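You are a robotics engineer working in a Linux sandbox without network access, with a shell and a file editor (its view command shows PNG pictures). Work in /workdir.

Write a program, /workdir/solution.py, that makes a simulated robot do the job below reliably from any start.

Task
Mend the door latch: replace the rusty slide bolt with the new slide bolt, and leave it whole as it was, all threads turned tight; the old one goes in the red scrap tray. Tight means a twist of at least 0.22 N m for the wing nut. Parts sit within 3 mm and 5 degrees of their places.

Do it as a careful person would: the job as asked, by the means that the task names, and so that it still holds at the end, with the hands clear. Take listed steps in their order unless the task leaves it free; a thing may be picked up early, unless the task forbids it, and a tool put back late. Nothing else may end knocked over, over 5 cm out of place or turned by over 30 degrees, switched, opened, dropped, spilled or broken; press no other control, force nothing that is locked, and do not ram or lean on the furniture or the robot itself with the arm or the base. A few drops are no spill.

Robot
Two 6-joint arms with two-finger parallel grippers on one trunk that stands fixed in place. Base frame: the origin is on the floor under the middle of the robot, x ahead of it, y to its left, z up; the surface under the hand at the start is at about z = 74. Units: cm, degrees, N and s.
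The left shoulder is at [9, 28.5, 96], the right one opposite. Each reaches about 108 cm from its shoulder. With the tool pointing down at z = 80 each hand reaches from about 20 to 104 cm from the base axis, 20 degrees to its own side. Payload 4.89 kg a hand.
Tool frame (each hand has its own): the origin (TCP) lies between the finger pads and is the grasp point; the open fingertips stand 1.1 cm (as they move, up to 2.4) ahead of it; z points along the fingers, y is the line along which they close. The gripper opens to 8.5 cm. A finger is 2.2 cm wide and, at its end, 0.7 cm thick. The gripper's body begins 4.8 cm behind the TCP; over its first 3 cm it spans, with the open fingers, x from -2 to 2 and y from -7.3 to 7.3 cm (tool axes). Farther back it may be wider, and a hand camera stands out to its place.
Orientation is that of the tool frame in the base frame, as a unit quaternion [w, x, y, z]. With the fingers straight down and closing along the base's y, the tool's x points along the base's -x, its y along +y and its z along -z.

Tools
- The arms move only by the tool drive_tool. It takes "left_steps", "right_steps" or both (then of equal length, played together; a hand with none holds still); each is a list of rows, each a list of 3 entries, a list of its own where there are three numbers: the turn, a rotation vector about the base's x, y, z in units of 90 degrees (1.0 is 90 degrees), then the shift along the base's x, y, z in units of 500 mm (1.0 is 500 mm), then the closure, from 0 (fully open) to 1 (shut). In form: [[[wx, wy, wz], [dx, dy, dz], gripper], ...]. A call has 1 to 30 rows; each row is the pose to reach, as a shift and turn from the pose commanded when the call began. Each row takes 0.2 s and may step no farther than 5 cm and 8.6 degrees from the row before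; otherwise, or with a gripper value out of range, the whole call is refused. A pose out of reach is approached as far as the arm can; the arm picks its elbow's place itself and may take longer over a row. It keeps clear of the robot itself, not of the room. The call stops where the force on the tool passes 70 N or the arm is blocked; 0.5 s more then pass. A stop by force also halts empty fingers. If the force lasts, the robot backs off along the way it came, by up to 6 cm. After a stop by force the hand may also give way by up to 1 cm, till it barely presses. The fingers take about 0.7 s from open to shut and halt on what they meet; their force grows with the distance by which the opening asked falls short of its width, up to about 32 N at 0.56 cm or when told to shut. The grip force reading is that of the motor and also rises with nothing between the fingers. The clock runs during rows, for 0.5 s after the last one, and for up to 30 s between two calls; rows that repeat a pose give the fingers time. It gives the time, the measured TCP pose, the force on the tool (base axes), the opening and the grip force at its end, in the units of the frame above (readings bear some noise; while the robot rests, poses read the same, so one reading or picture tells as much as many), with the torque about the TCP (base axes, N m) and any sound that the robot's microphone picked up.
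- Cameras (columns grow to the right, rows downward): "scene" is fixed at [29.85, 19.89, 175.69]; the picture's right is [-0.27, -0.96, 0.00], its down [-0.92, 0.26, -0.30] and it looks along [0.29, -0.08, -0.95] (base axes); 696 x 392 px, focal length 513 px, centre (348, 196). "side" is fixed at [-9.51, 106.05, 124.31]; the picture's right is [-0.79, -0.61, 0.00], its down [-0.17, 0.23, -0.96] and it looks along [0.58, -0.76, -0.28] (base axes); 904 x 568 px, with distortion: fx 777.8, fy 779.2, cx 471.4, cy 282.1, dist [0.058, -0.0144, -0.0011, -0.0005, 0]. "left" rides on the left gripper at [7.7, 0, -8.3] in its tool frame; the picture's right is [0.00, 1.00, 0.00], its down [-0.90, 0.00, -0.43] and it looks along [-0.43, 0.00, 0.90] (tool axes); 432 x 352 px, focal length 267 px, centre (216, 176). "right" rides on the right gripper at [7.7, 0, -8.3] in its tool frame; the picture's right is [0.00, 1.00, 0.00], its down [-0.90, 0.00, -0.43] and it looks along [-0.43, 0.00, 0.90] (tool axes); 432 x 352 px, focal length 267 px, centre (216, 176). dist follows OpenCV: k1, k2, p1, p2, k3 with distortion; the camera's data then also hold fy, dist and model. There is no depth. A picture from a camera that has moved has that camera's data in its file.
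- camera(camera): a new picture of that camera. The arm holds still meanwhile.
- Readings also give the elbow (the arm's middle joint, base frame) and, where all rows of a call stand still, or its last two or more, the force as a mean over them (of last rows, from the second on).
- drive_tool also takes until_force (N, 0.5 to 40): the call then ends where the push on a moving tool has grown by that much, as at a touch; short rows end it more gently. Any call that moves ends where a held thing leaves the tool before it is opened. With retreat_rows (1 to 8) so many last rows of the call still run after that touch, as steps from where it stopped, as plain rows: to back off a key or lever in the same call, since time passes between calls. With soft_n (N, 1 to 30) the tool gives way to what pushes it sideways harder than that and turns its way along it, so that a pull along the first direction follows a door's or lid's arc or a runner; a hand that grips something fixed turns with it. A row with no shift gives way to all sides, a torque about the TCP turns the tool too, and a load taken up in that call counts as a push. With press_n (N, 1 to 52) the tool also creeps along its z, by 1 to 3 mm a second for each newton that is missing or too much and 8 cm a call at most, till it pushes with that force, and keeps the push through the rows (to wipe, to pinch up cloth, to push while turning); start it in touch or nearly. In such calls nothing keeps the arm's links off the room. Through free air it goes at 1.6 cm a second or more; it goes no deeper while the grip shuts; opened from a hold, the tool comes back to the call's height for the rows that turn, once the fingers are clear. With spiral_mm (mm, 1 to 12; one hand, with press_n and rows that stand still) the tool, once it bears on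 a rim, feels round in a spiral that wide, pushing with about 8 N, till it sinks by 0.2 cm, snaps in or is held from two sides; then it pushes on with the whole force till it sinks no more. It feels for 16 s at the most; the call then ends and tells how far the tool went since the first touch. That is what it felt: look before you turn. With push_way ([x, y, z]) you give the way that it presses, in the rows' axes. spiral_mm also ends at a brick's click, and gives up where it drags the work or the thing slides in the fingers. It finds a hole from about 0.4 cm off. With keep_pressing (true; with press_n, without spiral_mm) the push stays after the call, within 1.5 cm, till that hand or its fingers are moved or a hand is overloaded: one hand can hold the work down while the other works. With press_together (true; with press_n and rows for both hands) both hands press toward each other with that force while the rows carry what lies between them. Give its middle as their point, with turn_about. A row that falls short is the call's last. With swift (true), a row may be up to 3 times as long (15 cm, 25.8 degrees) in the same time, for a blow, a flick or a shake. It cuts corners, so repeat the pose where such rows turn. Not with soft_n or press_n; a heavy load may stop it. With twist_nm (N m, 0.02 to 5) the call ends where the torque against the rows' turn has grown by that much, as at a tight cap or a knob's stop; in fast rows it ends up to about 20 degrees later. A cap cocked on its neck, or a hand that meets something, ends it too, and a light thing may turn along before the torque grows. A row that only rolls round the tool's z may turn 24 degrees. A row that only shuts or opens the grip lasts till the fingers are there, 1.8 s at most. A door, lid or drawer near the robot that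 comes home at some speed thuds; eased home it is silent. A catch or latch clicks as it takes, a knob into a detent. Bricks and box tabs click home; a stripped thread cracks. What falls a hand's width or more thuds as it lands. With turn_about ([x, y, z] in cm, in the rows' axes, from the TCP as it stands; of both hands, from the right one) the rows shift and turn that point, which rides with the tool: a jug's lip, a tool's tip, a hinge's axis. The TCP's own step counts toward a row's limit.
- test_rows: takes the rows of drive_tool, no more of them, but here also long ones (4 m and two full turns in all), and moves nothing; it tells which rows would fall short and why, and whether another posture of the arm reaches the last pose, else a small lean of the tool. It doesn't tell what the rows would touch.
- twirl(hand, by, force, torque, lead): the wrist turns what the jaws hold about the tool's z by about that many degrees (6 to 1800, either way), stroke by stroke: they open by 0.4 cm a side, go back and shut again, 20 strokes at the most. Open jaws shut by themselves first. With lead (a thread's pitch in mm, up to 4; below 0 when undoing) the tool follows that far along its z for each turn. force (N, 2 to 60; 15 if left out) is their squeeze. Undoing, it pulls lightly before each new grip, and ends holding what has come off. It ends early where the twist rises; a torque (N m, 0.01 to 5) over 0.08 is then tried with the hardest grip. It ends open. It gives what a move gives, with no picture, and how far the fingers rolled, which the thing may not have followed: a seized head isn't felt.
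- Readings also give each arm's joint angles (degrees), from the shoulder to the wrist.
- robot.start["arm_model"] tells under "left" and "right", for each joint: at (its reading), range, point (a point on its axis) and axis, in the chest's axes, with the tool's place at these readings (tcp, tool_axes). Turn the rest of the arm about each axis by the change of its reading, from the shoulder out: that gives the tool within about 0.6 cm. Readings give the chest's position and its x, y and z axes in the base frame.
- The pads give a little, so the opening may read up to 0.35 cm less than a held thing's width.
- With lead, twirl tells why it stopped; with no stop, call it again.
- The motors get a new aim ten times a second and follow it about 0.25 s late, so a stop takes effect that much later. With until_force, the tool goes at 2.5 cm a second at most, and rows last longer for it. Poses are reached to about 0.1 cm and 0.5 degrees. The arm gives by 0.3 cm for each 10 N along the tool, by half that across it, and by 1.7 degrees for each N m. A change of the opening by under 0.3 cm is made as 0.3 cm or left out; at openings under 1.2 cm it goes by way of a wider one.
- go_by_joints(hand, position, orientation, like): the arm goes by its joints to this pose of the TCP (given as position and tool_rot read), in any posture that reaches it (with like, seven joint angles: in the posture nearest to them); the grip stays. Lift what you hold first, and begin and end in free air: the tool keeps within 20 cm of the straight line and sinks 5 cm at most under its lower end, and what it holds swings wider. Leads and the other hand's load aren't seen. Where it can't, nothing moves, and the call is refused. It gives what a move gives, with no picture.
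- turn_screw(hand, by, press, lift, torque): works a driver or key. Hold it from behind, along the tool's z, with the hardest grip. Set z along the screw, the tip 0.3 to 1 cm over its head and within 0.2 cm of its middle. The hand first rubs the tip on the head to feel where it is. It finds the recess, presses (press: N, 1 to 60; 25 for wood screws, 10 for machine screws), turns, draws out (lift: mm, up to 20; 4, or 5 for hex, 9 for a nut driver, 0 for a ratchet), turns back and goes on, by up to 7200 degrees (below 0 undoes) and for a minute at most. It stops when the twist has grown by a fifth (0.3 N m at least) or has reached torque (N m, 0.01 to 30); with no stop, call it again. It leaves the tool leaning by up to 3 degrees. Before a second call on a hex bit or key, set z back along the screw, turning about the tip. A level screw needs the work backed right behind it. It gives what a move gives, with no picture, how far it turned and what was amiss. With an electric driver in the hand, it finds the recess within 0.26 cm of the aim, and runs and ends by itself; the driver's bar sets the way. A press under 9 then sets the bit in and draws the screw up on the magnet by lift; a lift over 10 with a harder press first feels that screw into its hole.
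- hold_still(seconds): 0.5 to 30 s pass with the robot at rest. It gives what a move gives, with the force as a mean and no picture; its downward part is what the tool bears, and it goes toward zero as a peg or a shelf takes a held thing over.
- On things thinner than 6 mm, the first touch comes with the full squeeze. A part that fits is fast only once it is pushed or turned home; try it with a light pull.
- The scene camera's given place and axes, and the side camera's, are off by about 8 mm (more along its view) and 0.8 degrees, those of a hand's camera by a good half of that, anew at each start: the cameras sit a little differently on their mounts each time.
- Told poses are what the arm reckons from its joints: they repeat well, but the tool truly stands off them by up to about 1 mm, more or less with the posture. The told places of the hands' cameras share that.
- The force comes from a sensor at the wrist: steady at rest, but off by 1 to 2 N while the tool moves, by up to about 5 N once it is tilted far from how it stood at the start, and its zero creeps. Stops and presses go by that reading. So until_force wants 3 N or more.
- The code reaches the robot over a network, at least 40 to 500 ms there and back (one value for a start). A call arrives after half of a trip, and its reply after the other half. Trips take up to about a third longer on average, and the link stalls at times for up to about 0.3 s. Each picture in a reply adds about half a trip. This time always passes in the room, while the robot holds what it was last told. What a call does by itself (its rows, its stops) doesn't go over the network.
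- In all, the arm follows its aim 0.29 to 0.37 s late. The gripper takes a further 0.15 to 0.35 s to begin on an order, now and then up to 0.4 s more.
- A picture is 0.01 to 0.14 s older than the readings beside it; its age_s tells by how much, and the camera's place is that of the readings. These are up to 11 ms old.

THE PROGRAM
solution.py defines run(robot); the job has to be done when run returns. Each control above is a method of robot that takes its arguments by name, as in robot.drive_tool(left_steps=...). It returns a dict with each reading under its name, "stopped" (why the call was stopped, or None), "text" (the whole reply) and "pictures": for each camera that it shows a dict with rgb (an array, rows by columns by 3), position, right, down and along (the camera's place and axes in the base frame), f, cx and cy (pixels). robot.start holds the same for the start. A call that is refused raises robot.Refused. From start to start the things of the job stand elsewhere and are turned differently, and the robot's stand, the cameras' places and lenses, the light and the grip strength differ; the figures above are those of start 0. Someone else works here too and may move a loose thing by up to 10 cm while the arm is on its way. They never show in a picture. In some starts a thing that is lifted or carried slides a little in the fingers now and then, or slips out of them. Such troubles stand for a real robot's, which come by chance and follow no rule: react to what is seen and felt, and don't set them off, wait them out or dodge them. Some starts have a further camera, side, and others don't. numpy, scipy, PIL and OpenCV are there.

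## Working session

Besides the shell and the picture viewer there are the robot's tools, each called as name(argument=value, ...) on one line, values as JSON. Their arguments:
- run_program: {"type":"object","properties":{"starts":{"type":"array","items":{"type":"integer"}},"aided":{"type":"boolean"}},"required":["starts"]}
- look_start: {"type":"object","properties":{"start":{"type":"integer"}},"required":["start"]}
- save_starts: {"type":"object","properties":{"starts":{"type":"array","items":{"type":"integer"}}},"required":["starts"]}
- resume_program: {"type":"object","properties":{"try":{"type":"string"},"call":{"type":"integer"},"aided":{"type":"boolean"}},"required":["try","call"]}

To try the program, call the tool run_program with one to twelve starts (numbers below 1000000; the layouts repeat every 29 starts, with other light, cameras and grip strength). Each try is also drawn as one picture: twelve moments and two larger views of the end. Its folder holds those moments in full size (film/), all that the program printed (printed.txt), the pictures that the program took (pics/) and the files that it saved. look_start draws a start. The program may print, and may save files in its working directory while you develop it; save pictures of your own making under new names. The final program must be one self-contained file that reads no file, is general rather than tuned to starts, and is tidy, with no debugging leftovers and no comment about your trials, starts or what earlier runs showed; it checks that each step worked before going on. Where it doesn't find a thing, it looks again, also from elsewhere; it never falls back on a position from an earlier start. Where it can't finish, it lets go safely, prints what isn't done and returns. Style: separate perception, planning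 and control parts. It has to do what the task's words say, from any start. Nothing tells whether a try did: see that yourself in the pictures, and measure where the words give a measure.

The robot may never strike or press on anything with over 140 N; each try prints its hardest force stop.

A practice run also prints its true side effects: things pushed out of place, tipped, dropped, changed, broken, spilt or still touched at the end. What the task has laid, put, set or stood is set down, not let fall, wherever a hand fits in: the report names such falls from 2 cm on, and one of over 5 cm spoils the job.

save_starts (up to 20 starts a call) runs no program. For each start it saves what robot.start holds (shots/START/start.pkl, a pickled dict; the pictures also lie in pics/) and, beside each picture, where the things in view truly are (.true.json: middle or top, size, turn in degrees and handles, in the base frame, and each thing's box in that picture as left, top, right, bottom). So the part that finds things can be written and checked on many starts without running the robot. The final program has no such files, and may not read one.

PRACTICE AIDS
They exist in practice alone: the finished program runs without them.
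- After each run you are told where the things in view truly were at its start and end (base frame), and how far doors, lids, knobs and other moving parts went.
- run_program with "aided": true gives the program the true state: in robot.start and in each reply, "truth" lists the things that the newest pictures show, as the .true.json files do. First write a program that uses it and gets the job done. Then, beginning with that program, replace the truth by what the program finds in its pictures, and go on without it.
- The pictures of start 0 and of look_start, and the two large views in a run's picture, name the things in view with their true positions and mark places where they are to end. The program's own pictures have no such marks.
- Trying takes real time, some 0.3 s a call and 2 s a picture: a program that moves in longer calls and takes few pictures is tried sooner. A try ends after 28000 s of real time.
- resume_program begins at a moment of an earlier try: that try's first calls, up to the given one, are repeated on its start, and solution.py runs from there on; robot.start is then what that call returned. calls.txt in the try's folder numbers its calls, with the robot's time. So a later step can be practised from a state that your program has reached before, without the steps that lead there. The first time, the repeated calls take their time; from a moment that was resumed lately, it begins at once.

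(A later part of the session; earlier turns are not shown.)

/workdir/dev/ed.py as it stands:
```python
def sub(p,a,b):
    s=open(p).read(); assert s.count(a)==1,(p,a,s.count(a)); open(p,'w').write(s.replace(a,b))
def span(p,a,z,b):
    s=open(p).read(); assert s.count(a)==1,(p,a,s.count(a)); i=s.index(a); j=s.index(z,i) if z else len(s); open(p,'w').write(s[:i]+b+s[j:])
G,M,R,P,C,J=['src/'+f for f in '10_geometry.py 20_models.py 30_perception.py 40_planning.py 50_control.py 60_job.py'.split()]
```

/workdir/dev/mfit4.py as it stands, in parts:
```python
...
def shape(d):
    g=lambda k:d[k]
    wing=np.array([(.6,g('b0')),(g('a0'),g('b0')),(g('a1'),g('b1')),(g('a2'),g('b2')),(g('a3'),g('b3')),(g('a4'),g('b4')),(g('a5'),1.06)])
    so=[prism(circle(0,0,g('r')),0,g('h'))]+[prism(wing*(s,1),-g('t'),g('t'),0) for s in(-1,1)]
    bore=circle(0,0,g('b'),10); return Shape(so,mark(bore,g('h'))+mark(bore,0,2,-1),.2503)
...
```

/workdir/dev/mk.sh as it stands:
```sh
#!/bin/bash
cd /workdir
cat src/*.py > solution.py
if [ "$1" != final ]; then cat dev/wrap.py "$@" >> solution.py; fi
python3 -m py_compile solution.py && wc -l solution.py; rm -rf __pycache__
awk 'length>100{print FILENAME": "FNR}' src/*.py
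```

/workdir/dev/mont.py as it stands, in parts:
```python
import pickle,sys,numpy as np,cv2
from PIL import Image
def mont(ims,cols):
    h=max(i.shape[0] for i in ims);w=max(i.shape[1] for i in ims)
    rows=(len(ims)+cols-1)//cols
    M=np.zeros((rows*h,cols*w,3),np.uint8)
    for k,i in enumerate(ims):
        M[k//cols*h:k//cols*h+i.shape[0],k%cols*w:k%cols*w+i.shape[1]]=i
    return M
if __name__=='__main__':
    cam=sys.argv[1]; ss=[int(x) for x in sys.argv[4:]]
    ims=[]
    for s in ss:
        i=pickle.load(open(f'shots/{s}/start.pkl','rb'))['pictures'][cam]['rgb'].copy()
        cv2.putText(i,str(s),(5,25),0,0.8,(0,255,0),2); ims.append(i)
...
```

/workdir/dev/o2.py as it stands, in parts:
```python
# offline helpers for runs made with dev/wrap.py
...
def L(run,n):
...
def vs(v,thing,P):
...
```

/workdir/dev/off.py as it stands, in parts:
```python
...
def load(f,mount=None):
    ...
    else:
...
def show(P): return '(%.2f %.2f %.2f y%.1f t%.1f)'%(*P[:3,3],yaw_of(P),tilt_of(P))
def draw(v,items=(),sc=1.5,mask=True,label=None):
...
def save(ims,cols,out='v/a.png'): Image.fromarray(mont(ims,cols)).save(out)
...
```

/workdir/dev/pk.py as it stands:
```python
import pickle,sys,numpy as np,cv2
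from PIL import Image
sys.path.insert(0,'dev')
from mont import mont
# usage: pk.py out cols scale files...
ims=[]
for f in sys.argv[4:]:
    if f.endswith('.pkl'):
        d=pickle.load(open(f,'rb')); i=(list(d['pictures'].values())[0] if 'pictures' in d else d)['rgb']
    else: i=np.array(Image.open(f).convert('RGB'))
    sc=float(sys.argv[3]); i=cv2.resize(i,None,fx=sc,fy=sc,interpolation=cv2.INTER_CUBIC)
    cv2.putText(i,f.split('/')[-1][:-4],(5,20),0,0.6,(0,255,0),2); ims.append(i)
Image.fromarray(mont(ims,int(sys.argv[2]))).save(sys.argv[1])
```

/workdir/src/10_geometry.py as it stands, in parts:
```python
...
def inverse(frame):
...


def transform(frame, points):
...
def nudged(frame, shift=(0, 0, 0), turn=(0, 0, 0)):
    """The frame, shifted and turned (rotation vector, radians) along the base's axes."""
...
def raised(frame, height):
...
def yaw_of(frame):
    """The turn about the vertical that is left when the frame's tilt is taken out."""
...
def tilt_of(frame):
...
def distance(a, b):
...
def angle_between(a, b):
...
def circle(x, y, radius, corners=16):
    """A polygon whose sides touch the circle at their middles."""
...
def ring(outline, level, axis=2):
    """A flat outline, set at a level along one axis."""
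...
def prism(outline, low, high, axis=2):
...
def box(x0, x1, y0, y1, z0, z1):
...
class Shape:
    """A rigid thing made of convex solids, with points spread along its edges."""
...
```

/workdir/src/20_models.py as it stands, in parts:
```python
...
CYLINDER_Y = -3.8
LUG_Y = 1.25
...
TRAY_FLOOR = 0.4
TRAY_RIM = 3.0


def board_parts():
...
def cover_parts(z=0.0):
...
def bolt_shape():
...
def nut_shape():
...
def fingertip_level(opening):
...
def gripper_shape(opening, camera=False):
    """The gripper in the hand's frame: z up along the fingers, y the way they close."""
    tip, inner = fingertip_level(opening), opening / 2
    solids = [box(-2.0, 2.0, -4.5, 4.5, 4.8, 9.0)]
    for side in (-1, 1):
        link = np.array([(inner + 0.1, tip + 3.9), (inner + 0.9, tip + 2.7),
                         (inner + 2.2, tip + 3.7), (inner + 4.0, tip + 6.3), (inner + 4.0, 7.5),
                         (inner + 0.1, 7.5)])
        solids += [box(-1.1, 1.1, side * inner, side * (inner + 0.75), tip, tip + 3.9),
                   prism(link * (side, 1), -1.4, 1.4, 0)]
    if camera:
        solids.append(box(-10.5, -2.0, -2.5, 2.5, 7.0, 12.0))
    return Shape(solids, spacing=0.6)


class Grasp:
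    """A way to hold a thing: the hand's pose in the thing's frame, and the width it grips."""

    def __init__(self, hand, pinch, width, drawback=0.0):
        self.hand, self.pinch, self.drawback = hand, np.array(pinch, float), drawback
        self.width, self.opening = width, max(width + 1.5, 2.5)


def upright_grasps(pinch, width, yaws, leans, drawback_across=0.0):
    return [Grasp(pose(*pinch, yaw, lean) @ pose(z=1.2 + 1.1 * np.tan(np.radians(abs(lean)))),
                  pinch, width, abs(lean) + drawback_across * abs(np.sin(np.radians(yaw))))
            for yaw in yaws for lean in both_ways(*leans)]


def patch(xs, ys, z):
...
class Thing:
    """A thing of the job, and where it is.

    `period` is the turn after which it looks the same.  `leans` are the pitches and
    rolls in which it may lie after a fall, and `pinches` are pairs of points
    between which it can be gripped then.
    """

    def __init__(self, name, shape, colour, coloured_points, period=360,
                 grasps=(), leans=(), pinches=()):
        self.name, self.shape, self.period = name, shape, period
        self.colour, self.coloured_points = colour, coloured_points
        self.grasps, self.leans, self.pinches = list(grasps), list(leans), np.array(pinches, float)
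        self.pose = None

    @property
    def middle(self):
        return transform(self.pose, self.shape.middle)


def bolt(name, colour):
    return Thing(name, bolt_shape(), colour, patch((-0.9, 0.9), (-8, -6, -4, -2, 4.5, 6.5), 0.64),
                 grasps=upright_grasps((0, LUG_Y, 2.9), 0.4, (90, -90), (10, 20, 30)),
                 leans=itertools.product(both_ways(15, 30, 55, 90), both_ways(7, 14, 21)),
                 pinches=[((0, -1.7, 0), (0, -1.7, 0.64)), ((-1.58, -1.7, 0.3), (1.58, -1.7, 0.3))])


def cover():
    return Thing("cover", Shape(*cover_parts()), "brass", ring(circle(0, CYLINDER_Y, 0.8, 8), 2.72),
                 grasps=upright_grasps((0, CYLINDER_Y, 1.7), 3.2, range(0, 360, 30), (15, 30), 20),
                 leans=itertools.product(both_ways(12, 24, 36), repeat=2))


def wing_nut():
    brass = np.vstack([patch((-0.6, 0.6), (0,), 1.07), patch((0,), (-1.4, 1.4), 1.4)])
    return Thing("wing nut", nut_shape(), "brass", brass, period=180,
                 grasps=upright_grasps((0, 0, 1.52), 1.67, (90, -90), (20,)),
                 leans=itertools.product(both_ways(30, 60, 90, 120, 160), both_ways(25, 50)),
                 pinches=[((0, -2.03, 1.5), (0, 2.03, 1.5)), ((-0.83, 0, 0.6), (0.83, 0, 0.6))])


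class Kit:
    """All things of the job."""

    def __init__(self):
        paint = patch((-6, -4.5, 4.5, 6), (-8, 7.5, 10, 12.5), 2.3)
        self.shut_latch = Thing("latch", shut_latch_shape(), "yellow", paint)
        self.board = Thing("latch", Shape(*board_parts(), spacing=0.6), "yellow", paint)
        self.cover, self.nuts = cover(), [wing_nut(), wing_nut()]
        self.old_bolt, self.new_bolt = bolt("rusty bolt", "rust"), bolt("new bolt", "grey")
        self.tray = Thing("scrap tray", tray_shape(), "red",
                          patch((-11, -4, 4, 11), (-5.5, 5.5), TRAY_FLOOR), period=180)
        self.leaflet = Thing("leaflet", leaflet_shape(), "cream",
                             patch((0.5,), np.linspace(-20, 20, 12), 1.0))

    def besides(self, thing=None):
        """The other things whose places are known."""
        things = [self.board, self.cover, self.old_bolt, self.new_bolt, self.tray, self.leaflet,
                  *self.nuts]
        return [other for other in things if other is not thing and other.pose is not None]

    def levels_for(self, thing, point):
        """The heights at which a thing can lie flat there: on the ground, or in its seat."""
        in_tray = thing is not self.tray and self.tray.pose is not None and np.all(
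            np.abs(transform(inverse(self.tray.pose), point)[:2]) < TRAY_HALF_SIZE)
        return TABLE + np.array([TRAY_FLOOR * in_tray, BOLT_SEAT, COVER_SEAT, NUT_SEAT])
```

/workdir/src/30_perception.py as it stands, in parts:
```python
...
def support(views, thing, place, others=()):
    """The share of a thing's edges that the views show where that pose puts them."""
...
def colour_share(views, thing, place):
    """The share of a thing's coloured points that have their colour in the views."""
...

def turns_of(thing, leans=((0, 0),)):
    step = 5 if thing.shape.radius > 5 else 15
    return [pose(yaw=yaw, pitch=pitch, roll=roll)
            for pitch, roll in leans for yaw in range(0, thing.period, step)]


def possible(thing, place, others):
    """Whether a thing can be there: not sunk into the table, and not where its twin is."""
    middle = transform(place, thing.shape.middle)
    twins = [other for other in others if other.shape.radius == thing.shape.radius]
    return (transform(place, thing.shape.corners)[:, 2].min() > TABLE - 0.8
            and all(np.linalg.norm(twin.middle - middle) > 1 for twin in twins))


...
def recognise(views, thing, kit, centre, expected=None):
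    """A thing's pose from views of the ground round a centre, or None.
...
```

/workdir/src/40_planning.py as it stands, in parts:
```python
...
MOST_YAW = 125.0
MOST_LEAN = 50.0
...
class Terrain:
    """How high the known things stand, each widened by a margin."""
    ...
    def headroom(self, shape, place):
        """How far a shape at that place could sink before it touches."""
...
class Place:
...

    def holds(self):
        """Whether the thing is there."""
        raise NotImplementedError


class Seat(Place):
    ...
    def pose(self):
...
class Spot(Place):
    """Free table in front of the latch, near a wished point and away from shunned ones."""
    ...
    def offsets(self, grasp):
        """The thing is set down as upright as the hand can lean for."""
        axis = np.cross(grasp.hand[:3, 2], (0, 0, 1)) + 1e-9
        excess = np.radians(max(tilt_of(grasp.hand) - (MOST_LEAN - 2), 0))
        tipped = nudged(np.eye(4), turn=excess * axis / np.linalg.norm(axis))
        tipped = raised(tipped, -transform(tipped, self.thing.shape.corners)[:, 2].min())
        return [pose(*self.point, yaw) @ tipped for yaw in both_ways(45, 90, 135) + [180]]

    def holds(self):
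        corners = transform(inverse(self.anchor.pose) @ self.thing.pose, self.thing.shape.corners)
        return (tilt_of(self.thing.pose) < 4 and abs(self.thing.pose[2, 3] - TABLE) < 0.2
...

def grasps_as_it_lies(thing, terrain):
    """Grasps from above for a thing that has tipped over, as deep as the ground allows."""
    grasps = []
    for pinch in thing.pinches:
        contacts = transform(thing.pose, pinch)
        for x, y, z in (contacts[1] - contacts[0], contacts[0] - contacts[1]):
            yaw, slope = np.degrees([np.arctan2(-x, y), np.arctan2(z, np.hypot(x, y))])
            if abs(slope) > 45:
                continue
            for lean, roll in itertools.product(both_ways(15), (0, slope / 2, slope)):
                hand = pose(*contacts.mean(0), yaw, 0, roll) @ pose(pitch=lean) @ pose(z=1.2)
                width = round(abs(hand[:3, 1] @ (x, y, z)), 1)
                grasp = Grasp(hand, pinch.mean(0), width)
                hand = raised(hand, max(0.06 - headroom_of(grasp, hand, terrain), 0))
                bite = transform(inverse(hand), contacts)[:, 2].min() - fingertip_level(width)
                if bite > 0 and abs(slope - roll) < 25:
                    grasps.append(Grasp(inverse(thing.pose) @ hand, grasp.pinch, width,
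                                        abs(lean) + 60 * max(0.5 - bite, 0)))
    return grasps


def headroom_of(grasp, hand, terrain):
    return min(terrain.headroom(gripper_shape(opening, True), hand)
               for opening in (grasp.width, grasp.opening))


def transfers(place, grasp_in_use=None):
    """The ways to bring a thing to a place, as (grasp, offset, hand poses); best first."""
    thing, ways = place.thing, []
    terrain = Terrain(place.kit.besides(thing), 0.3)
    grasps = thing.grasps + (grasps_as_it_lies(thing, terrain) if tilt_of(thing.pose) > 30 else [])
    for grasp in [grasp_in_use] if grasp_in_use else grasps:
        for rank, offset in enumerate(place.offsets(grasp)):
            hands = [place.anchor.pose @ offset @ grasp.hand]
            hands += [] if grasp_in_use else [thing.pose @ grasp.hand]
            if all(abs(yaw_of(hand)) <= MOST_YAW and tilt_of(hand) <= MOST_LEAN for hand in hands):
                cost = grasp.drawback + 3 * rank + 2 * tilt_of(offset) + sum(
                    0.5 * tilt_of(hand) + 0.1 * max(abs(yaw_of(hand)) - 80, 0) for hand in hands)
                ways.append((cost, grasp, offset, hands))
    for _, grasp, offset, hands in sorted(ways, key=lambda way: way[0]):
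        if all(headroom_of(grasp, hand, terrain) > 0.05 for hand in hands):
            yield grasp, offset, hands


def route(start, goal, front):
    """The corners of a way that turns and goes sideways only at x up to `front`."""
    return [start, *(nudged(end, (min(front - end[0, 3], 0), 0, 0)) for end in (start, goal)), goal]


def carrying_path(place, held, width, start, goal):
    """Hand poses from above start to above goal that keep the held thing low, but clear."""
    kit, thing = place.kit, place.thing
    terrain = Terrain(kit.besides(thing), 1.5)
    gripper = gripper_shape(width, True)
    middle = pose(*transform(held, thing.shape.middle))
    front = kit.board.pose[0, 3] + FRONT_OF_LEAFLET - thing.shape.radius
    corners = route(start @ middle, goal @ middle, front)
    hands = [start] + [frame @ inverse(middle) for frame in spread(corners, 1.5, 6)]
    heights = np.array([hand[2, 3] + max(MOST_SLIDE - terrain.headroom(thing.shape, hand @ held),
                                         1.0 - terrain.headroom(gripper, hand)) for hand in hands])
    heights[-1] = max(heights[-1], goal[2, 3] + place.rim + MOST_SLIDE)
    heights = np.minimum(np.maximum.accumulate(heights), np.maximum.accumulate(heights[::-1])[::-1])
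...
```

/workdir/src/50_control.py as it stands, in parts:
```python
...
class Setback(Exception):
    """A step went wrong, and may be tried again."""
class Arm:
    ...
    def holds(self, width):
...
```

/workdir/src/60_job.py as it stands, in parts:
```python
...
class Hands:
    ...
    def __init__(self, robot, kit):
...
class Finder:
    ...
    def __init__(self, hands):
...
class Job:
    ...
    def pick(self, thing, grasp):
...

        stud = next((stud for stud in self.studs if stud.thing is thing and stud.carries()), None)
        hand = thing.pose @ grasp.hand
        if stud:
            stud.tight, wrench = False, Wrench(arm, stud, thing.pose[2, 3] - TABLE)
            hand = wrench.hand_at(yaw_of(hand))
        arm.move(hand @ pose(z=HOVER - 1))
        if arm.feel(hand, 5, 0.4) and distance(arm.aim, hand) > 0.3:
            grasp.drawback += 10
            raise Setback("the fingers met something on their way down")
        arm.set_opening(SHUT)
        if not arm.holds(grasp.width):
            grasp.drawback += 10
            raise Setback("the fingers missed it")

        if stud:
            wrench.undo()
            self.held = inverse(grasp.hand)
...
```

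```bash
cd /workdir; python3 dev/sm.py 016 | grep -v -E "put raised|plan .* None|recognise" | cut -c1-150 | awk '{k=$0; sub(/\[[0-9 ]+\]/,"",k); sub(/\(.*/,"",k); if(k!=p || /INJECT/) print; p=k}'
cat > /tmp/t5.py <<'EOF'
exec(open('dev/o2.py').read())
import os,re
ims=[]
for d in sorted(glob.glob('runs/016_start*')):
    run=os.path.basename(d); fs=sorted(glob.glob(d+'/*confirm*.pkl')); n=int(os.path.basename(fs[-1])[:3])
    v=L(run,n); ims.append(draw(v,[(t,t.pose) for t in v.kit.nuts],sc=1,mask=False))
save(ims,4)
EOF
python3 /tmp/t5.py
```

```text
== runs/016_start300
    [113 204] INJECT wing nut 12 31 (61.56 -10.25 79.41 y114.1 t0.3)
    [198 383] INJECT wing nut 17 21 (53.59 -17.07 77.84 y0.0 t0.1)
    [235 429] INJECT cover 6 15 (63.23 -5.11 81.15 y0.0 t0.1)
    [254 451] locate cover (60.94 -4.55 76.80 y-5.7 t26.9) err [ 0.03 -0.1   0.01] yaw 0.3 truetilt 27.0
    [309 524] INJECT rusty bolt 14 24 (67.46 -20.59 79.13 y51.8 t0.2)
    [335 556] locate rusty bolt (67.29 -20.62 77.93 y52.1 t36.8) err [-0.07 -0.05  0.03] yaw 0.1 truetilt 37.0
    [384 631] INJECT new bolt 18 22 (67.39 -1.43 79.60 y10.8 t0.4)
    [404 661] locate new bolt (66.82 -1.63 77.41 y12.6 t16.0) err [-0.03 -0.12  0.03] yaw 0.6 truetilt 16.0
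    [478 772] INJECT cover 8 15 (60.25 -5.09 79.59 y1.3 t0.1)
    [497 794] locate cover (58.46 -5.17 75.83 y0.4 t17.6) err [-0.05 -0.07  0.02] yaw 0.4 truetilt 18.0
== runs/016_start301
    [114 230] INJECT wing nut 8 13 (69.48 1.82 78.40 y-0.2 t0.3)
== runs/016_start302
    [112 199] INJECT wing nut 7 13 (55.33 -7.02 78.38 y-0.1 t0.1)
== runs/016_start303
    [106 227] INJECT wing nut 2 13 (64.40 -6.21 80.72 y-0.2 t0.2)
== runs/016_start304
    [113 209] INJECT wing nut 4 13 (57.71 -8.53 79.37 y0.0 t0.3)
    [177 363] INJECT wing nut 10 21 (57.43 -11.71 79.37 y-0.2 t0.2)
    [237 446] INJECT cover 3 17 (62.50 -5.02 81.17 y0.0 t0.2)
    [256 470] locate cover (62.28 -6.90 79.26 y15.1 t20.4) err [ 0.01 -0.04  0.03] yaw -1.9 truetilt 20.0
    [311 553] INJECT rusty bolt 18 24 (62.44 -26.44 77.63 y-70.9 t0.2)
    [355 616]      l move<_dropping_carry 24  (62.75 17.46 83.29 y74.3 t0.2) w0.00 F [ 0.   0.6 -0.2] M [-0.04  0.02 -0.01] stopped in row 16 (left ha
    [376 644] pick raised Setback('it is no longer where it was')
    [434 730] INJECT cover 4 17 (46.82 -4.25 76.73 y0.2 t0.3)
    [454 756] locate cover (46.85 -4.49 75.13 y0.9 t10.8) err [-0.01  0.    0.07] yaw -0.1 truetilt 11.0
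    [520 852] pick raised Setback('the fingers met something on their way down')
== runs/016_start305
    [111 188] INJECT wing nut 4 13 (67.75 -13.54 79.41 y-0.2 t0.2)
    [136 220] locate wing nut (60.95 -12.97 74.85 y-151.5 t87.4) err [ 0.08 -0.04  0.09] yaw 14.5 truetilt 90.0
    [157 241] pick raised Setback('the fingers missed it')
    [167 252] locate wing nut (61.18 -12.98 74.94 y-160.4 t87.3) err [ 0.04 -0.01  0.19] yaw 13.6 truetilt 90.0
    [181 267] pick raised Setback('the fingers missed it')
    [191 278] locate wing nut (61.32 -13.04 74.94 y-163.6 t87.2) err [-0.02 -0.03  0.19] yaw 14.4 truetilt 90.0
== runs/016_start306
    [108 235] INJECT wing nut 5 13 (71.90 -4.66 79.39 y0.0 t0.2)
== runs/016_start307
    [99 187] INJECT wing nut 13 13 (55.55 -19.03 75.68 y-0.2 t0.2)
    [164 323] INJECT wing nut 2 21 (72.65 -5.77 81.20 y-0.2 t0.1)
== runs/016_start308
    [126 216] INJECT wing nut 13 13 (50.55 -9.02 75.64 y-0.2 t0.3)
    [191 363] INJECT wing nut 3 21 (66.43 3.39 81.75 y-0.3 t0.3)
== runs/016_start309
    [96 192] INJECT wing nut 8 32 (67.98 1.87 79.79 y139.4 t0.1)
    [140 249] locate wing nut (64.01 -1.93 74.89 y102.6 t74.2) err [0.01 0.1  0.08] yaw 19.6 truetilt 70.0
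== runs/016_start310
    [112 223] INJECT wing nut 9 13 (53.77 -4.33 77.97 y-0.1 t0.1)
== runs/016_start311
    [98 188] INJECT wing nut 1 13 (60.09 10.00 80.70 y-0.3 t0.1)
    [192 375] INJECT wing nut 14 21 (52.40 0.36 77.77 y0.0 t0.0)
    [229 422] INJECT cover 13 15 (48.39 10.03 76.94 y-0.1 t0.2)
    [282 488] INJECT rusty bolt 7 25 (62.41 4.92 79.62 y18.7 t0.2)
    [357 581] INJECT new bolt 4 23 (40.84 23.48 74.91 y56.2 t0.2)
    [418 660] INJECT cover 1 13 (48.41 9.71 76.91 y0.0 t0.3)
    [486 748] INJECT wing nut 8 13 (56.13 4.27 79.44 y-0.4 t0.0)
    [505 769] locate wing nut (53.57 5.38 75.28 y3.3 t122.0) err [ 0.08 -0.07  0.02] yaw 0.3 truetilt 123.0
```

View /workdir/v/a.png

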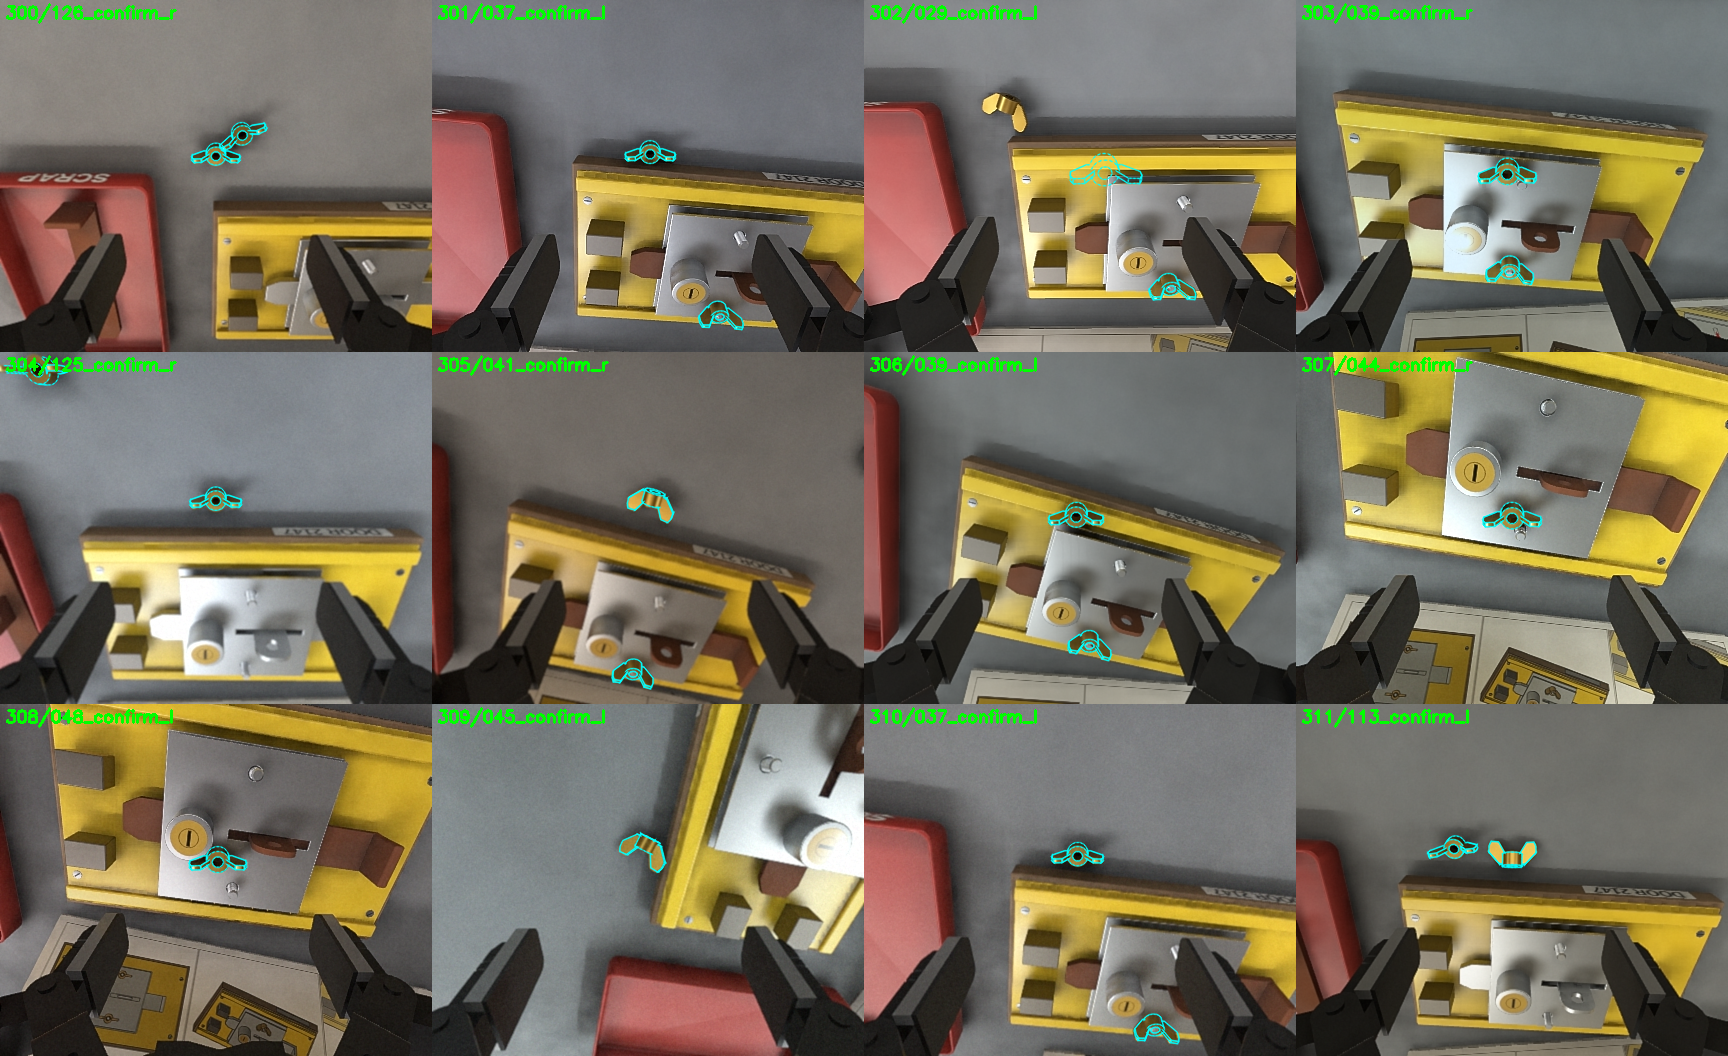

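```bash
cd /workdir; awk -F'[][ ]' '$2>=136 && $2<=170' runs/016_start305/log.txt | grep -v -E "travel|pic " | cut -c1-200; echo; awk -F'[][ ]' '$2>=510 && $2<=522' runs/016_start304/log.txt | grep -v -E "travel|pic "| cut -c1-220; echo; grep -E "best_fit|recog" runs/016_start302/log.txt | sed -n '22,50p' | cut -c1-120; python3 - <<'EOF'
import pickle,glob
for r,n in (('302',29),('305',41),('309',45),('311',113)):
    f=glob.glob(f'runs/016_start{r}/{n:03d}*.pkl')[0]; d=pickle.load(open(f,'rb'))
    print(r,[t for t in d['truth'] if t['name']=='wing nut' and t['tilt']>3])
print(d['reply'].keys()); print(d['reply'].get('left_position'),d['state']['left_position'])
EOF
```

```text
[136 220] best_fit   wing nut n1 0.71 (60.95 -12.97 74.85 y-151.5 t87.4) cpu 0.0
[136 220] recognise wing nut (60.95 -12.97 74.85 y-151.5 t87.4) cpu 0.0
[136 220] locate wing nut (60.95 -12.97 74.85 y-151.5 t87.4) err [ 0.08 -0.04  0.09] yaw 14.5 truetilt 90.0 cpu 2.4
[136 220] plan Spot wing nut -> None cpu 0.1
[136 220] plan Spot wing nut -> None cpu 0.1
[143 226] best_fit   wing nut n1 0.69 (60.94 -12.96 74.85 y-151.9 t87.2) cpu 0.0
[143 226] recognise wing nut (60.94 -12.96 74.85 y-151.9 t87.2) cpu 0.0
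[143 226] locate wing nut (60.94 -12.96 74.85 y-151.9 t87.2) err [ 0.07 -0.03  0.1 ] yaw 14.1 truetilt 90.0 cpu 0.1
[143 226] plan Spot wing nut -> None cpu 0.0
[143 226] plan Spot wing nut -> None cpu 0.1
[150 232] best_fit   wing nut n1 0.69 (60.93 -12.97 74.92 y-151.7 t87.2) cpu 0.0
[150 232] recognise wing nut (60.93 -12.97 74.92 y-151.7 t87.2) cpu 0.0
[150 232] locate wing nut (60.93 -12.97 74.92 y-151.7 t87.2) err [ 0.07 -0.05  0.17] yaw 14.3 truetilt 90.0 cpu 0.1
[152 232] plan Spot wing nut -> ('right', '(2.14 -0.28 1.30 y-180.0 t102.1)', np.float64(4.1), '(-14.00 -14.00 0.68 y90.0 t54.1)') cpu 0.1
[154 235] best_fit   wing nut n1 0.63 (60.88 -13.04 74.92 y-151.3 t87.2) cpu 0.0
[155 236]      r move<pick 2  (61.48 -14.07 79.94 y11.6 t21.7) w5.60 F [0.3 0.3 0.5] M [-0.1   0.06 -0.01]  
[156 239]      r feel<pick 8 {'until_force': 5} (62.13 -13.07 77.10 y11.6 t21.7) w5.60 F [0.5 0.4 0.1] M [-0.1   0.09  0.01]  
[157 241]      r set_opening<pick 3  (62.19 -13.05 77.57 y11.6 t22.0) w2.72 F [-1.6  0.5 10.5] M [-0.17  0.14 -0.04]  
[157 241] pick raised Setback('the fingers missed it')
[158 243]      r set_opening<let_go 3  (62.20 -13.06 77.59 y11.6 t21.8) w4.19 F [ 0.1  0.4 -0.7] M [-0.06  0.02 -0.04]  
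[159 244]      r let_go<bring 3  (61.33 -14.37 80.80 y11.6 t22.0) w4.19 F [ 0.9  0.7 -1.1] M [-0.08  0.1   0.  ]  
[167 252] best_fit   wing nut n1 0.70 (61.18 -12.98 74.94 y-160.4 t87.3) cpu 0.0
[167 252] recognise wing nut (61.18 -12.98 74.94 y-160.4 t87.3) cpu 0.0
[167 252] locate wing nut (61.18 -12.98 74.94 y-160.4 t87.3) err [ 0.04 -0.01  0.19] yaw 13.6 truetilt 90.0 cpu 0.1
[167 252] plan Spot wing nut -> None cpu 0.1
[167 252] plan Spot wing nut -> None cpu 0.1

[514 842] best_fit   wing nut n1 0.60 (52.73 -7.98 74.03 y0.5 t2.6) cpu 0.0
[514 842] best_fit   wing nut n8 0.60 (52.74 -7.97 74.04 y0.7 t2.8) cpu 0.1
[514 842] best_fit   wing nut n12 0.60 (52.72 -7.98 74.03 y0.6 t2.2) cpu 0.1
[514 842] recognise wing nut (52.70 -8.01 74.00 y0.3 t0.0) cpu 1.2
[514 842] locate wing nut (52.70 -8.01 74.00 y0.3 t0.0) err [-0.   -0.01 -0.04] yaw -0.7 truetilt 0.0 cpu 1.3
[516 842] plan Stud wing nut -> ('right', '(0.00 0.00 2.72 y-90.0 t0.0)', 1.67, '(-4.40 0.00 4.50 y180.0 t0.0)') cpu 0.0
[518 848] best_fit   wing nut n1 0.69 (52.67 -8.02 74.00 y0.7 t0.0) cpu 0.0
[519 849]      r move<pick 2  (52.67 -8.03 79.74 y-89.4 t0.4) w3.17 F [1.6 0.3 0.2] M [-0.05  0.23 -0.01]  
[520 852]      r feel<pick 8 {'until_force': 5} (52.62 -8.02 77.43 y-89.4 t0.4) w3.17 F [ 1.8  0.3 -0.7] M [-0.05  0.28 -0.01] stopped in row 8 (right hand): the force on the tool changed 
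[520 852] pick raised Setback('the fingers met something on their way down')
[521 853]      r let_go<bring 3  (52.66 -8.01 81.48 y-89.4 t0.4) w3.17 F [ 2.2  0.5 -0.5] M [-0.09  0.32 -0.01]  

[138 238] best_fit   wing nut n12 0.55 (55.21 -8.03 75.29 y179.6 t76.6) cpu 0.1
[138 238] recognise wing nut (55.21 -8.03 75.29 y179.6 t76.6) cpu 1.0
[145 244] best_fit   wing nut n1 0.18 (55.14 -8.12 75.00 y177.3 t81.0) cpu 0.0
[145 244] best_fit   wing nut n8 0.26 (52.95 -14.42 73.67 y137.2 t13.6) cpu 0.1
[145 244] best_fit   wing nut n12 0.37 (54.56 -14.96 75.24 y98.3 t104.3) cpu 0.1
[145 244] recognise wing nut None cpu 1.1
[152 256] best_fit   wing nut n0 0.00 None cpu 0.0
[152 256] best_fit   wing nut n8 0.30 (52.60 -13.76 74.01 y114.0 t19.9) cpu 0.1
[152 256] best_fit   wing nut n12 0.35 (54.47 -15.09 75.53 y103.0 t99.7) cpu 0.1
[152 256] recognise wing nut None cpu 1.1
[159 268] best_fit   wing nut n0 0.00 None cpu 0.0
[159 268] best_fit   wing nut n8 0.21 (54.95 -11.68 77.13 y104.1 t10.6) cpu 0.1
[159 268] best_fit   wing nut n12 0.39 (65.08 -5.49 79.97 y49.6 t131.6) cpu 0.1
[159 268] recognise wing nut None cpu 1.2
[166 281] best_fit   wing nut n0 0.00 None cpu 0.0
[166 281] best_fit   wing nut n8 0.27 (64.67 -3.28 79.34 y19.5 t2.5) cpu 0.1
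[166 281] best_fit   wing nut n12 0.22 (76.39 -20.08 74.78 y91.7 t90.9) cpu 0.1
[166 281] recognise wing nut None cpu 1.2
[173 293] best_fit   wing nut n0 0.00 None cpu 0.0
[173 293] best_fit   wing nut n8 0.37 (49.24 -12.44 78.93 y-2.4 t5.9) cpu 0.1
[173 293] best_fit   wing nut n12 0.09 (46.28 -8.53 81.18 y-114.1 t136.7) cpu 0.1
[173 293] recognise wing nut None cpu 1.1
[180 305] best_fit   wing nut n0 0.00 None cpu 0.0
[180 305] best_fit   wing nut n8 0.38 (50.17 -15.16 78.20 y-8.6 t2.2) cpu 0.1
[180 305] best_fit   wing nut n12 0.24 (47.18 -21.98 79.20 y-55.3 t146.2) cpu 0.1
[180 305] recognise wing nut None cpu 1.1
[187 316] best_fit   wing nut n0 0.00 None cpu 0.0
[187 316] best_fit   wing nut n8 0.45 (56.32 5.73 75.64 y0.5 t10.9) cpu 0.1
[187 316] best_fit   wing nut n12 0.42 (54.96 13.50 77.15 y164.1 t98.8) cpu 0.1
302 [{'name': 'wing nut', 'centre': [53.1, -14.5, 74.8], 'size': [4.2, 1.7, 2.2], 'yaw': -115.0, 'tilt': 90, 'foot_top_z': [73.4, 76.3]}]
305 [{'name': 'wing nut', 'centre': [62.4, -13.0, 74.8], 'size': [4.2, 1.7, 2.2], 'yaw': -88.0, 'tilt': 90, 'foot_top_z': [73.4, 76.3]}]
309 [{'name': 'wing nut', 'centre': [63.7, -3.0, 75.1], 'size': [4.2, 1.7, 2.2], 'yaw': 173.0, 'tilt': 70, 'foot_top_z': [73.1, 77.2]}]
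311 [{'name': 'wing nut', 'centre': [52.6, 5.4, 74.7], 'size': [4.2, 1.7, 2.2], 'yaw': -87.0, 'tilt': 123, 'foot_top_z': [73.4, 76.0]}]
dict_keys(['stopped', 'text', 'taken'])
None [52.68, 5.38, 88.0]
```

```bash
cd /workdir; awk -F'[][ ]' '$2>=510' runs/016_start304/log.txt | grep -E "feel<pick|plan" | cut -c1-220; python3 dev/pk.py v/a.png 2 1.8 $(ls runs/016_start304/*pick_r.pkl | tail -2); ls runs/016_start304/film
```

```text
[516 842] plan Stud wing nut -> ('right', '(0.00 0.00 2.72 y-90.0 t0.0)', 1.67, '(-4.40 0.00 4.50 y180.0 t0.0)') cpu 0.0
[520 852]      r feel<pick 8 {'until_force': 5} (52.62 -8.02 77.43 y-89.4 t0.4) w3.17 F [ 1.8  0.3 -0.7] M [-0.05  0.28 -0.01] stopped in row 8 (right hand): the force on the tool changed 
[531 860] plan Stud wing nut -> ('right', '(0.00 0.00 2.72 y90.0 t0.0)', 1.67, '(-4.40 0.00 4.50 y0.0 t0.0)') cpu 0.0
[535 870]      r feel<pick 8 {'until_force': 5} (52.71 -7.90 77.63 y90.8 t0.4) w3.12 F [1.5 0.6 0.2] M [-0.07  0.34 -0.01] stopped in row 8 (right hand): the force on the tool changed 
[546 883] plan Stud wing nut -> ('right', '(0.00 0.00 2.72 y-90.0 t0.0)', 1.67, '(-4.40 0.00 4.50 y180.0 t0.0)') cpu 0.0
[550 893]      r feel<pick 8 {'until_force': 5} (52.55 -8.07 77.28 y-89.4 t0.1) w3.19 F [0.2 1.2 0. ] M [-0.14  0.26 -0.02] stopped in row 8 (right hand): the force on the tool changed 
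[561 902] plan Stud wing nut -> ('right', '(0.00 0.00 2.72 y90.0 t0.0)', 1.67, '(-4.40 0.00 4.50 y0.0 t0.0)') cpu 0.0
[565 912]      r feel<pick 8 {'until_force': 5} (52.65 -7.92 77.47 y90.6 t0.4) w3.17 F [ 0.6  0.7 -0.5] M [-0.05  0.28 -0.01] stopped in row 8 (right hand): the force on the tool changed 
[576 924] plan Stud wing nut -> ('right', '(0.00 0.00 2.72 y90.0 t0.0)', 1.67, '(-4.40 0.00 4.50 y0.0 t0.0)') cpu 0.0
[580 935]      r feel<pick 8 {'until_force': 5} (52.58 -8.03 77.21 y-89.2 t0.1) w3.12 F [-0.5  0.1 -1.7] M [ 0.03  0.34 -0.02] stopped in row 8 (right hand): the force on the tool changed 
[592 945] plan Stud wing nut -> ('right', '(0.00 0.00 2.72 y-90.0 t0.0)', 1.67, '(-4.40 0.00 4.50 y180.0 t0.0)') cpu 0.0
[596 956]      r feel<pick 8 {'until_force': 5} (52.65 -8.03 77.48 y-88.9 t0.1) w3.12 F [ 0.1  0.8 -0.5] M [-0.1   0.15 -0.01] stopped in row 8 (right hand): the force on the tool changed 
[607 965] plan Stud wing nut -> ('right', '(0.00 0.00 2.72 y-90.0 t0.0)', 1.67, '(-4.40 0.00 4.50 y180.0 t0.0)') cpu 0.0
[611 975]      r feel<pick 8 {'until_force': 5} (52.62 -8.04 77.46 y-89.5 t0.1) w3.19 F [ 0.2  1.  -0.1] M [-0.15  0.17  0.  ] stopped in row 8 (right hand): the force on the tool changed 
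00_0s.png
01_33s.png
02_67s.png
03_114s.png
04_165s.png
05_237s.png
06_332s.png
07_462s.png
08_604s.png
09_748s.png
10_879s.png
11_989s.png
```

View /workdir/v/a.png

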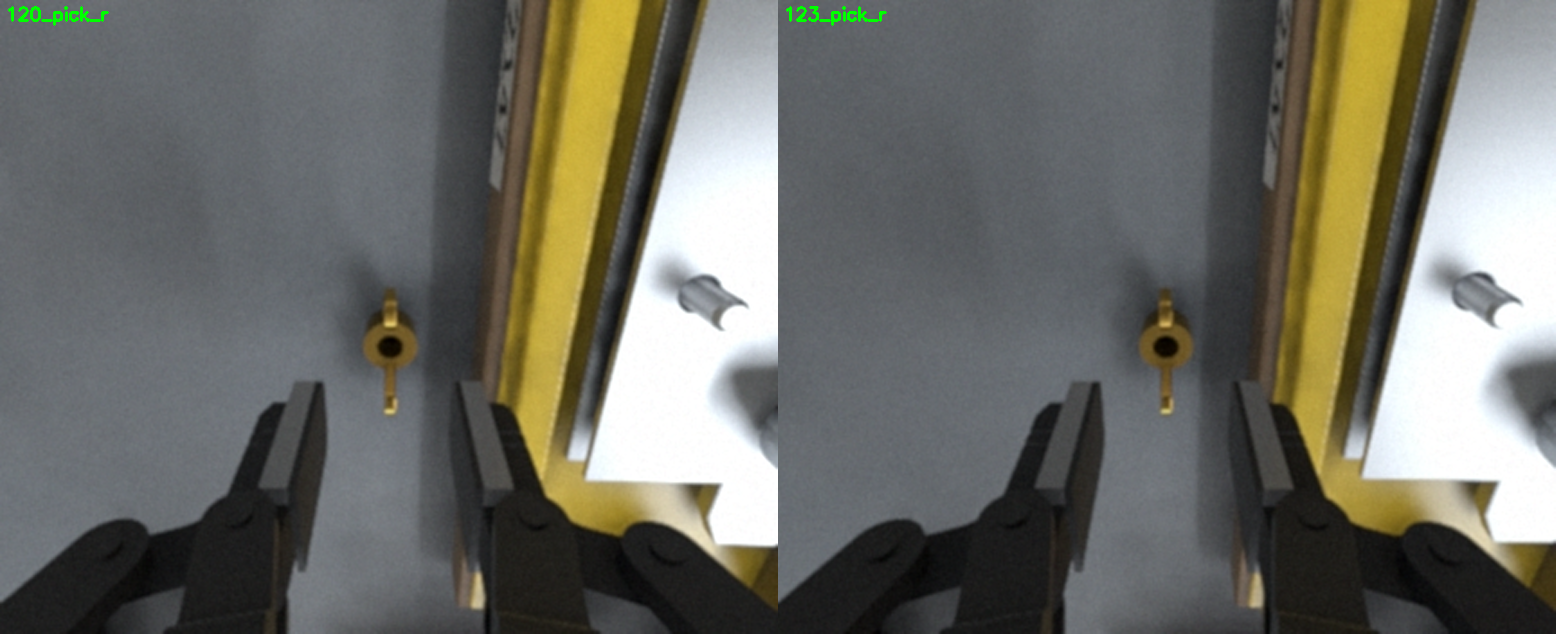

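```bash
cd /workdir; cat > /tmp/e6.py <<'EOF'
exec(open('dev/ed.py').read())
span(M,'''        link = np.array([(inner + 0.1''','''    if camera:''','''        backing = np.array([(0.7, 0.4), (1.25, 0.4), (2.6, 3.8), (0.7, 3.8)]) + (inner, tip)
        link = np.array([(0.1, 3.9), (0.9, 2.7), (2.2, 3.7), (4.0, 6.3), (4.0, 7.5 - tip),
                         (0.1, 7.5 - tip)]) + (inner, tip)
        solids += [box(-PAD_HALF, PAD_HALF, side * inner, side * (inner + 0.75), tip, tip + 3.9),
                   prism(backing * (side, 1), -0.8, 0.8, 0), prism(link * (side, 1), -1.4, 1.4, 0)]
''')
sub(M,'TRAY_RIM = 3.0\n','TRAY_RIM = 3.0\nPAD_HALF = 1.1\n')
sub(M,'''    def __init__(self, hand, pinch, width, drawback=0.0):
        self.hand, self.pinch, self.drawback = hand, np.array(pinch, float), drawback
        self.width, self.opening = width, max(width + 1.5, 2.5)
''','''    def __init__(self, hand, pinch, width, drawback=0.0, play=1.5):
        self.hand, self.pinch, self.drawback = hand, np.array(pinch, float), drawback
        self.width, self.opening = width, max(width, 1.0) + play
''')
sub(M,'1.2 + 1.1 * np.tan','1.2 + PAD_HALF * np.tan')
span(M,'    `period` is the turn','    def __init__(self, name','''    `period` is the turn after which it looks the same, and `leans` are the ways in which
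    it may lie after a fall.  Where none of its `grasps` fits, it can be gripped between
    the two points of one of its `pinches`.  `misses` are hand poses that failed to grip it.
    """

''')
sub(M,'''        self.pose = None

    @property''','''        self.pose, self.misses = None, []

    @property''')
span(M,'def bolt(name, colour):','class Kit:','''def bolt(name, colour):
    leans = [pose(roll=roll) @ pose(pitch=pitch)
             for roll in both_ways(7, 14, 21, 35) for pitch in both_ways(15, 30, 55, 90)]
    pinches = [((-1.58, y, 0.3), (1.58, y, 0.3)) for y in (-1.7, 4.2)]
    pinches += [((0, -1.7, 0), (0, -1.7, 0.64)), ((-0.2, LUG_Y, 3.0), (0.2, LUG_Y, 3.0))]
    return Thing(name, bolt_shape(), colour, patch((-0.9, 0.9), (-8, -6, -4, -2, 4.5, 6.5), 0.64),
                 upright_grasps((0, LUG_Y, 2.9), 0.4, (90, -90), (10, 20, 30)), leans, pinches)


def cover():
    leans = [pose(pitch=pitch, roll=roll)
             for pitch, roll in itertools.product(both_ways(12, 24, 36), repeat=2)]
    grasps = upright_grasps((0, CYLINDER_Y, 1.7), 3.2, range(0, 360, 30), (15, 30), 20)
    return Thing("cover", Shape(*cover_parts()), "brass", ring(circle(0, CYLINDER_Y, 0.8, 8), 2.72),
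                 grasps, leans)


def wing_nut():
    brass = np.vstack([patch((-0.6, 0.6), (0,), 1.07), patch((0,), (-1.4, 1.4), 1.4)])
    leans = [pose(pitch=pitch) @ pose(yaw=spin)
             for pitch in both_ways(30, 60, 90, 122, 160)[1:] for spin in both_ways(20, 50) + [90]]
    pinches = [((0, -2.03, 1.5), (0, 2.03, 1.5)), ((-0.83, 0, 0.7), (0.83, 0, 0.7))]
    pinches += [((-0.16, y, 1.6), (0.16, y, 1.6)) for y in (-1.6, 1.6)]
    return Thing("wing nut", nut_shape(), "brass", brass,
                 upright_grasps((0, 0, 1.52), 1.67, (90, -90), (20,)), leans, pinches, period=180)


''')
sub(M,'''    def __init__(self, name, shape, colour, coloured_points, period=360,
                 grasps=(), leans=(), pinches=()):''','''    def __init__(self, name, shape, colour, coloured_points,
                 grasps=(), leans=(), pinches=(), period=360):''')
span(R,'def turns_of(','def possible(','''def turns_of(thing, leans=(np.eye(4),)):
    step = 5 if thing.shape.radius > 5 else 15
    return [pose(yaw=yaw) @ lean for lean in leans for yaw in range(0, thing.period, step)]


''')
span(P,'''        """The thing is set down as upright''','''    def holds(self):
        corners = transform(inverse(self.anchor.pose) @ self.thing.pose, self.thing.shape.corners)
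        return (tilt_of''','''        """The thing is set down as upright as the hand can lean for."""
        axis, offsets = np.cross(grasp.hand[:3, 2], (0, 0, 1)) + 1e-9, []
        for excess in {max(tilt_of(grasp.hand) - lean, 0) for lean in (MOST_LEAN - 2, 35)}:
            tipped = nudged(np.eye(4), turn=np.radians(excess) * axis / np.linalg.norm(axis))
            tipped = raised(tipped, -transform(tipped, self.thing.shape.corners)[:, 2].min())
            offsets += [pose(*self.point, yaw) @ tipped for yaw in both_ways(45, 90, 135) + [180]]
        return sorted(offsets, key=lambda offset: round(tilt_of(offset)))

''')
span(P,'def grasps_as_it_lies','def route(','''def headroom_of(grasp, hand, terrain):
    """How far the gripper stays above the terrain: on its way in, and once it has shut."""
    wide, shut = (gripper_shape(opening, True) for opening in (grasp.opening, grasp.width))
    return min(terrain.headroom(wide, hand @ pose(z=1.5)), terrain.headroom(wide, hand),
               terrain.headroom(shut, hand))


def improvised_grasps(thing, terrain):
    """Grasps for a thing that lies tipped over or hemmed in, as deep as the terrain allows."""
    for pinch, way in itertools.product(thing.pinches, (1, -1)):
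        contacts = transform(thing.pose, pinch)
        x, y, z = way * (contacts[1] - contacts[0])
        yaw, slope = np.degrees([np.arctan2(-x, y), np.arctan2(z, np.hypot(x, y))])
        rolls = {roll for roll in (0, round(slope / 2), round(slope)) if abs(slope - roll) < 25}
        for roll, lean, aside, play in itertools.product(
                rolls, both_ways(15, 33, 46), both_ways(0.4, 0.8), (1.5, 0.7)):
            hand = pose(*contacts.mean(0), yaw, 0, roll) @ pose(pitch=lean) @ pose(aside, 0, 1.4)
            if tilt_of(hand) > MOST_LEAN or abs(yaw_of(hand)) > MOST_YAW:
                continue
            width = round(abs(hand[:3, 1] @ (x, y, z)), 1)
            grasp = Grasp(hand, pinch.mean(0), width, play=play)
            hand = raised(hand, max(-headroom_of(grasp, hand, terrain), 0))
            bite = bite_of(thing, inverse(thing.pose) @ hand, pinch, width)
            if bite > 0:
                drawback = 25 + 0.3 * abs(slope - roll) + 100 * max(0.5 - bite, 0) - 8 * play
                yield Grasp(inverse(thing.pose) @ hand, grasp.pinch, width, drawback, play)


def bite_of(thing, hand, pinch, width):
    """How far within the pads a pinch lies; 0 if they would shut on something else first."""
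    x, y, z = transform(inverse(hand), thing.shape.surface).T
    tip = fingertip_level(width)
    if np.any((np.abs(x) < PAD_HALF + 0.1) & (z > tip - 0.1) & (np.abs(y) > width / 2 + 0.3)):
        return 0.0
    x, _, z = transform(inverse(hand), pinch).T
    return min(z.min() - tip, PAD_HALF - np.abs(x).max())


def transfers(place, grasp_in_use=None):
    """The ways to bring a thing to a place, as (grasp, offset, hand poses); best first."""
    thing, ways = place.thing, []
    terrain = Terrain(place.kit.besides(thing), 0.2)
    grasps = [grasp_in_use] if grasp_in_use else list(thing.grasps)
    if not (grasp_in_use or place.exact):
        grasps += improvised_grasps(thing, terrain)
    for grasp in grasps:
        start = thing.pose @ grasp.hand
        misses = sum(distance(start, miss) < 0.6 and angle_between(start, miss) < 12
                     for miss in thing.misses)
        for rank, offset in enumerate(place.offsets(grasp)):
            hands = [place.anchor.pose @ offset @ grasp.hand] + ([] if grasp_in_use else [start])
            if all(abs(yaw_of(hand)) <= MOST_YAW and tilt_of(hand) <= MOST_LEAN for hand in hands):
                cost = grasp.drawback + 30 * misses + rank + 2 * tilt_of(offset) + sum(
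                    0.5 * tilt_of(hand) + 0.1 * max(abs(yaw_of(hand)) - 80, 0) for hand in hands)
                ways.append((cost, grasp, offset, hands))
    for _, grasp, offset, hands in sorted(ways, key=lambda way: way[0]):
        if all(headroom_of(grasp, hand, terrain) > -0.02 for hand in hands):
            yield grasp, offset, hands


''')
sub(J,'''            grasp.drawback += 10
            raise Setback("the fingers met''','''            thing.misses.append(hand)
            raise Setback("the fingers met''')
sub(J,'''            grasp.drawback += 10
            raise Setback("the fingers missed''','''            thing.misses.append(hand)
            raise Setback("the fingers missed''')
EOF
python3 /tmp/e6.py; dev/mk.sh
cat > /tmp/t6.py <<'EOF'
exec(open('dev/o2.py').read())
import os
def desc(th,w):
    g,o,h=w
    return 'w%.1f/%.1f drawback %.0f pick tilt %.0f yaw %.0f | put tilt %.0f left %.0f'%(g.width,g.opening,g.drawback,tilt_of(h[1]),yaw_of(h[1]),tilt_of(h[0]),tilt_of(o))
if __name__=='__main__':
  for d in sorted(glob.glob('runs/016_start*')):
    run=os.path.basename(d); fs=sorted(glob.glob(d+'/*confirm*.pkl')); n=int(os.path.basename(fs[-1])[:3])
    vw=[L(run,n-1),L(run,n)]; k=vw[1].kit
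    th=min(k.nuts,key=lambda t:np.linalg.norm((t.pose-vw[1].hand)[:2,3]))
    t=time.time(); P=recognise(vw,th,k,vw[1].hand[:2,3],None); t1=time.time()-t
    th.pose=P; t=time.time()
    w=next(transfers(Spot(k,th,(-14,-14))),None)
    print(run,show(P),'sup %.2f col %.2f'%(support(vw,th,P,k.besides(th)),colour_share(vw,th,P)),vs(vw[1],th,P)[:25],w and desc(th,w),'%.1f %.1f'%(t1,time.time()-t))
EOF
python3 /tmp/t6.py
```

```text
1737 solution.py
016_start300 (55.51 -19.36 74.00 y-179.5 t0.0) sup 0.64 col 1.00 err [ 0.01 -0.06 -0.04] y w0.3/2.5 drawback 13 pick tilt 0 yaw -89 | put tilt 0 left 0 1.3 0.7
016_start301 (69.48 1.83 74.00 y5.6 t0.0) sup 0.80 col 1.00 err [-0.02  0.03 -0.04] y w4.1/5.6 drawback 33 pick tilt 0 yaw 6 | put tilt 0 left 0 0.4 0.6Traceback (most recent call last):
  File "/tmp/t6.py", line 13, in <module>
    w=next(transfers(Spot(k,th,(-14,-14))),None)
  File "<string>", line 205, in transfers
  File "<string>", line 171, in improvised_grasps
  File "src/10_geometry.py", line 22, in transform
    return np.asarray(points, float) @ frame[:3, :3].T + frame[:3, 3]
                                       ~~~~~^^^^^^^^
TypeError: 'NoneType' object is not subscriptable
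```

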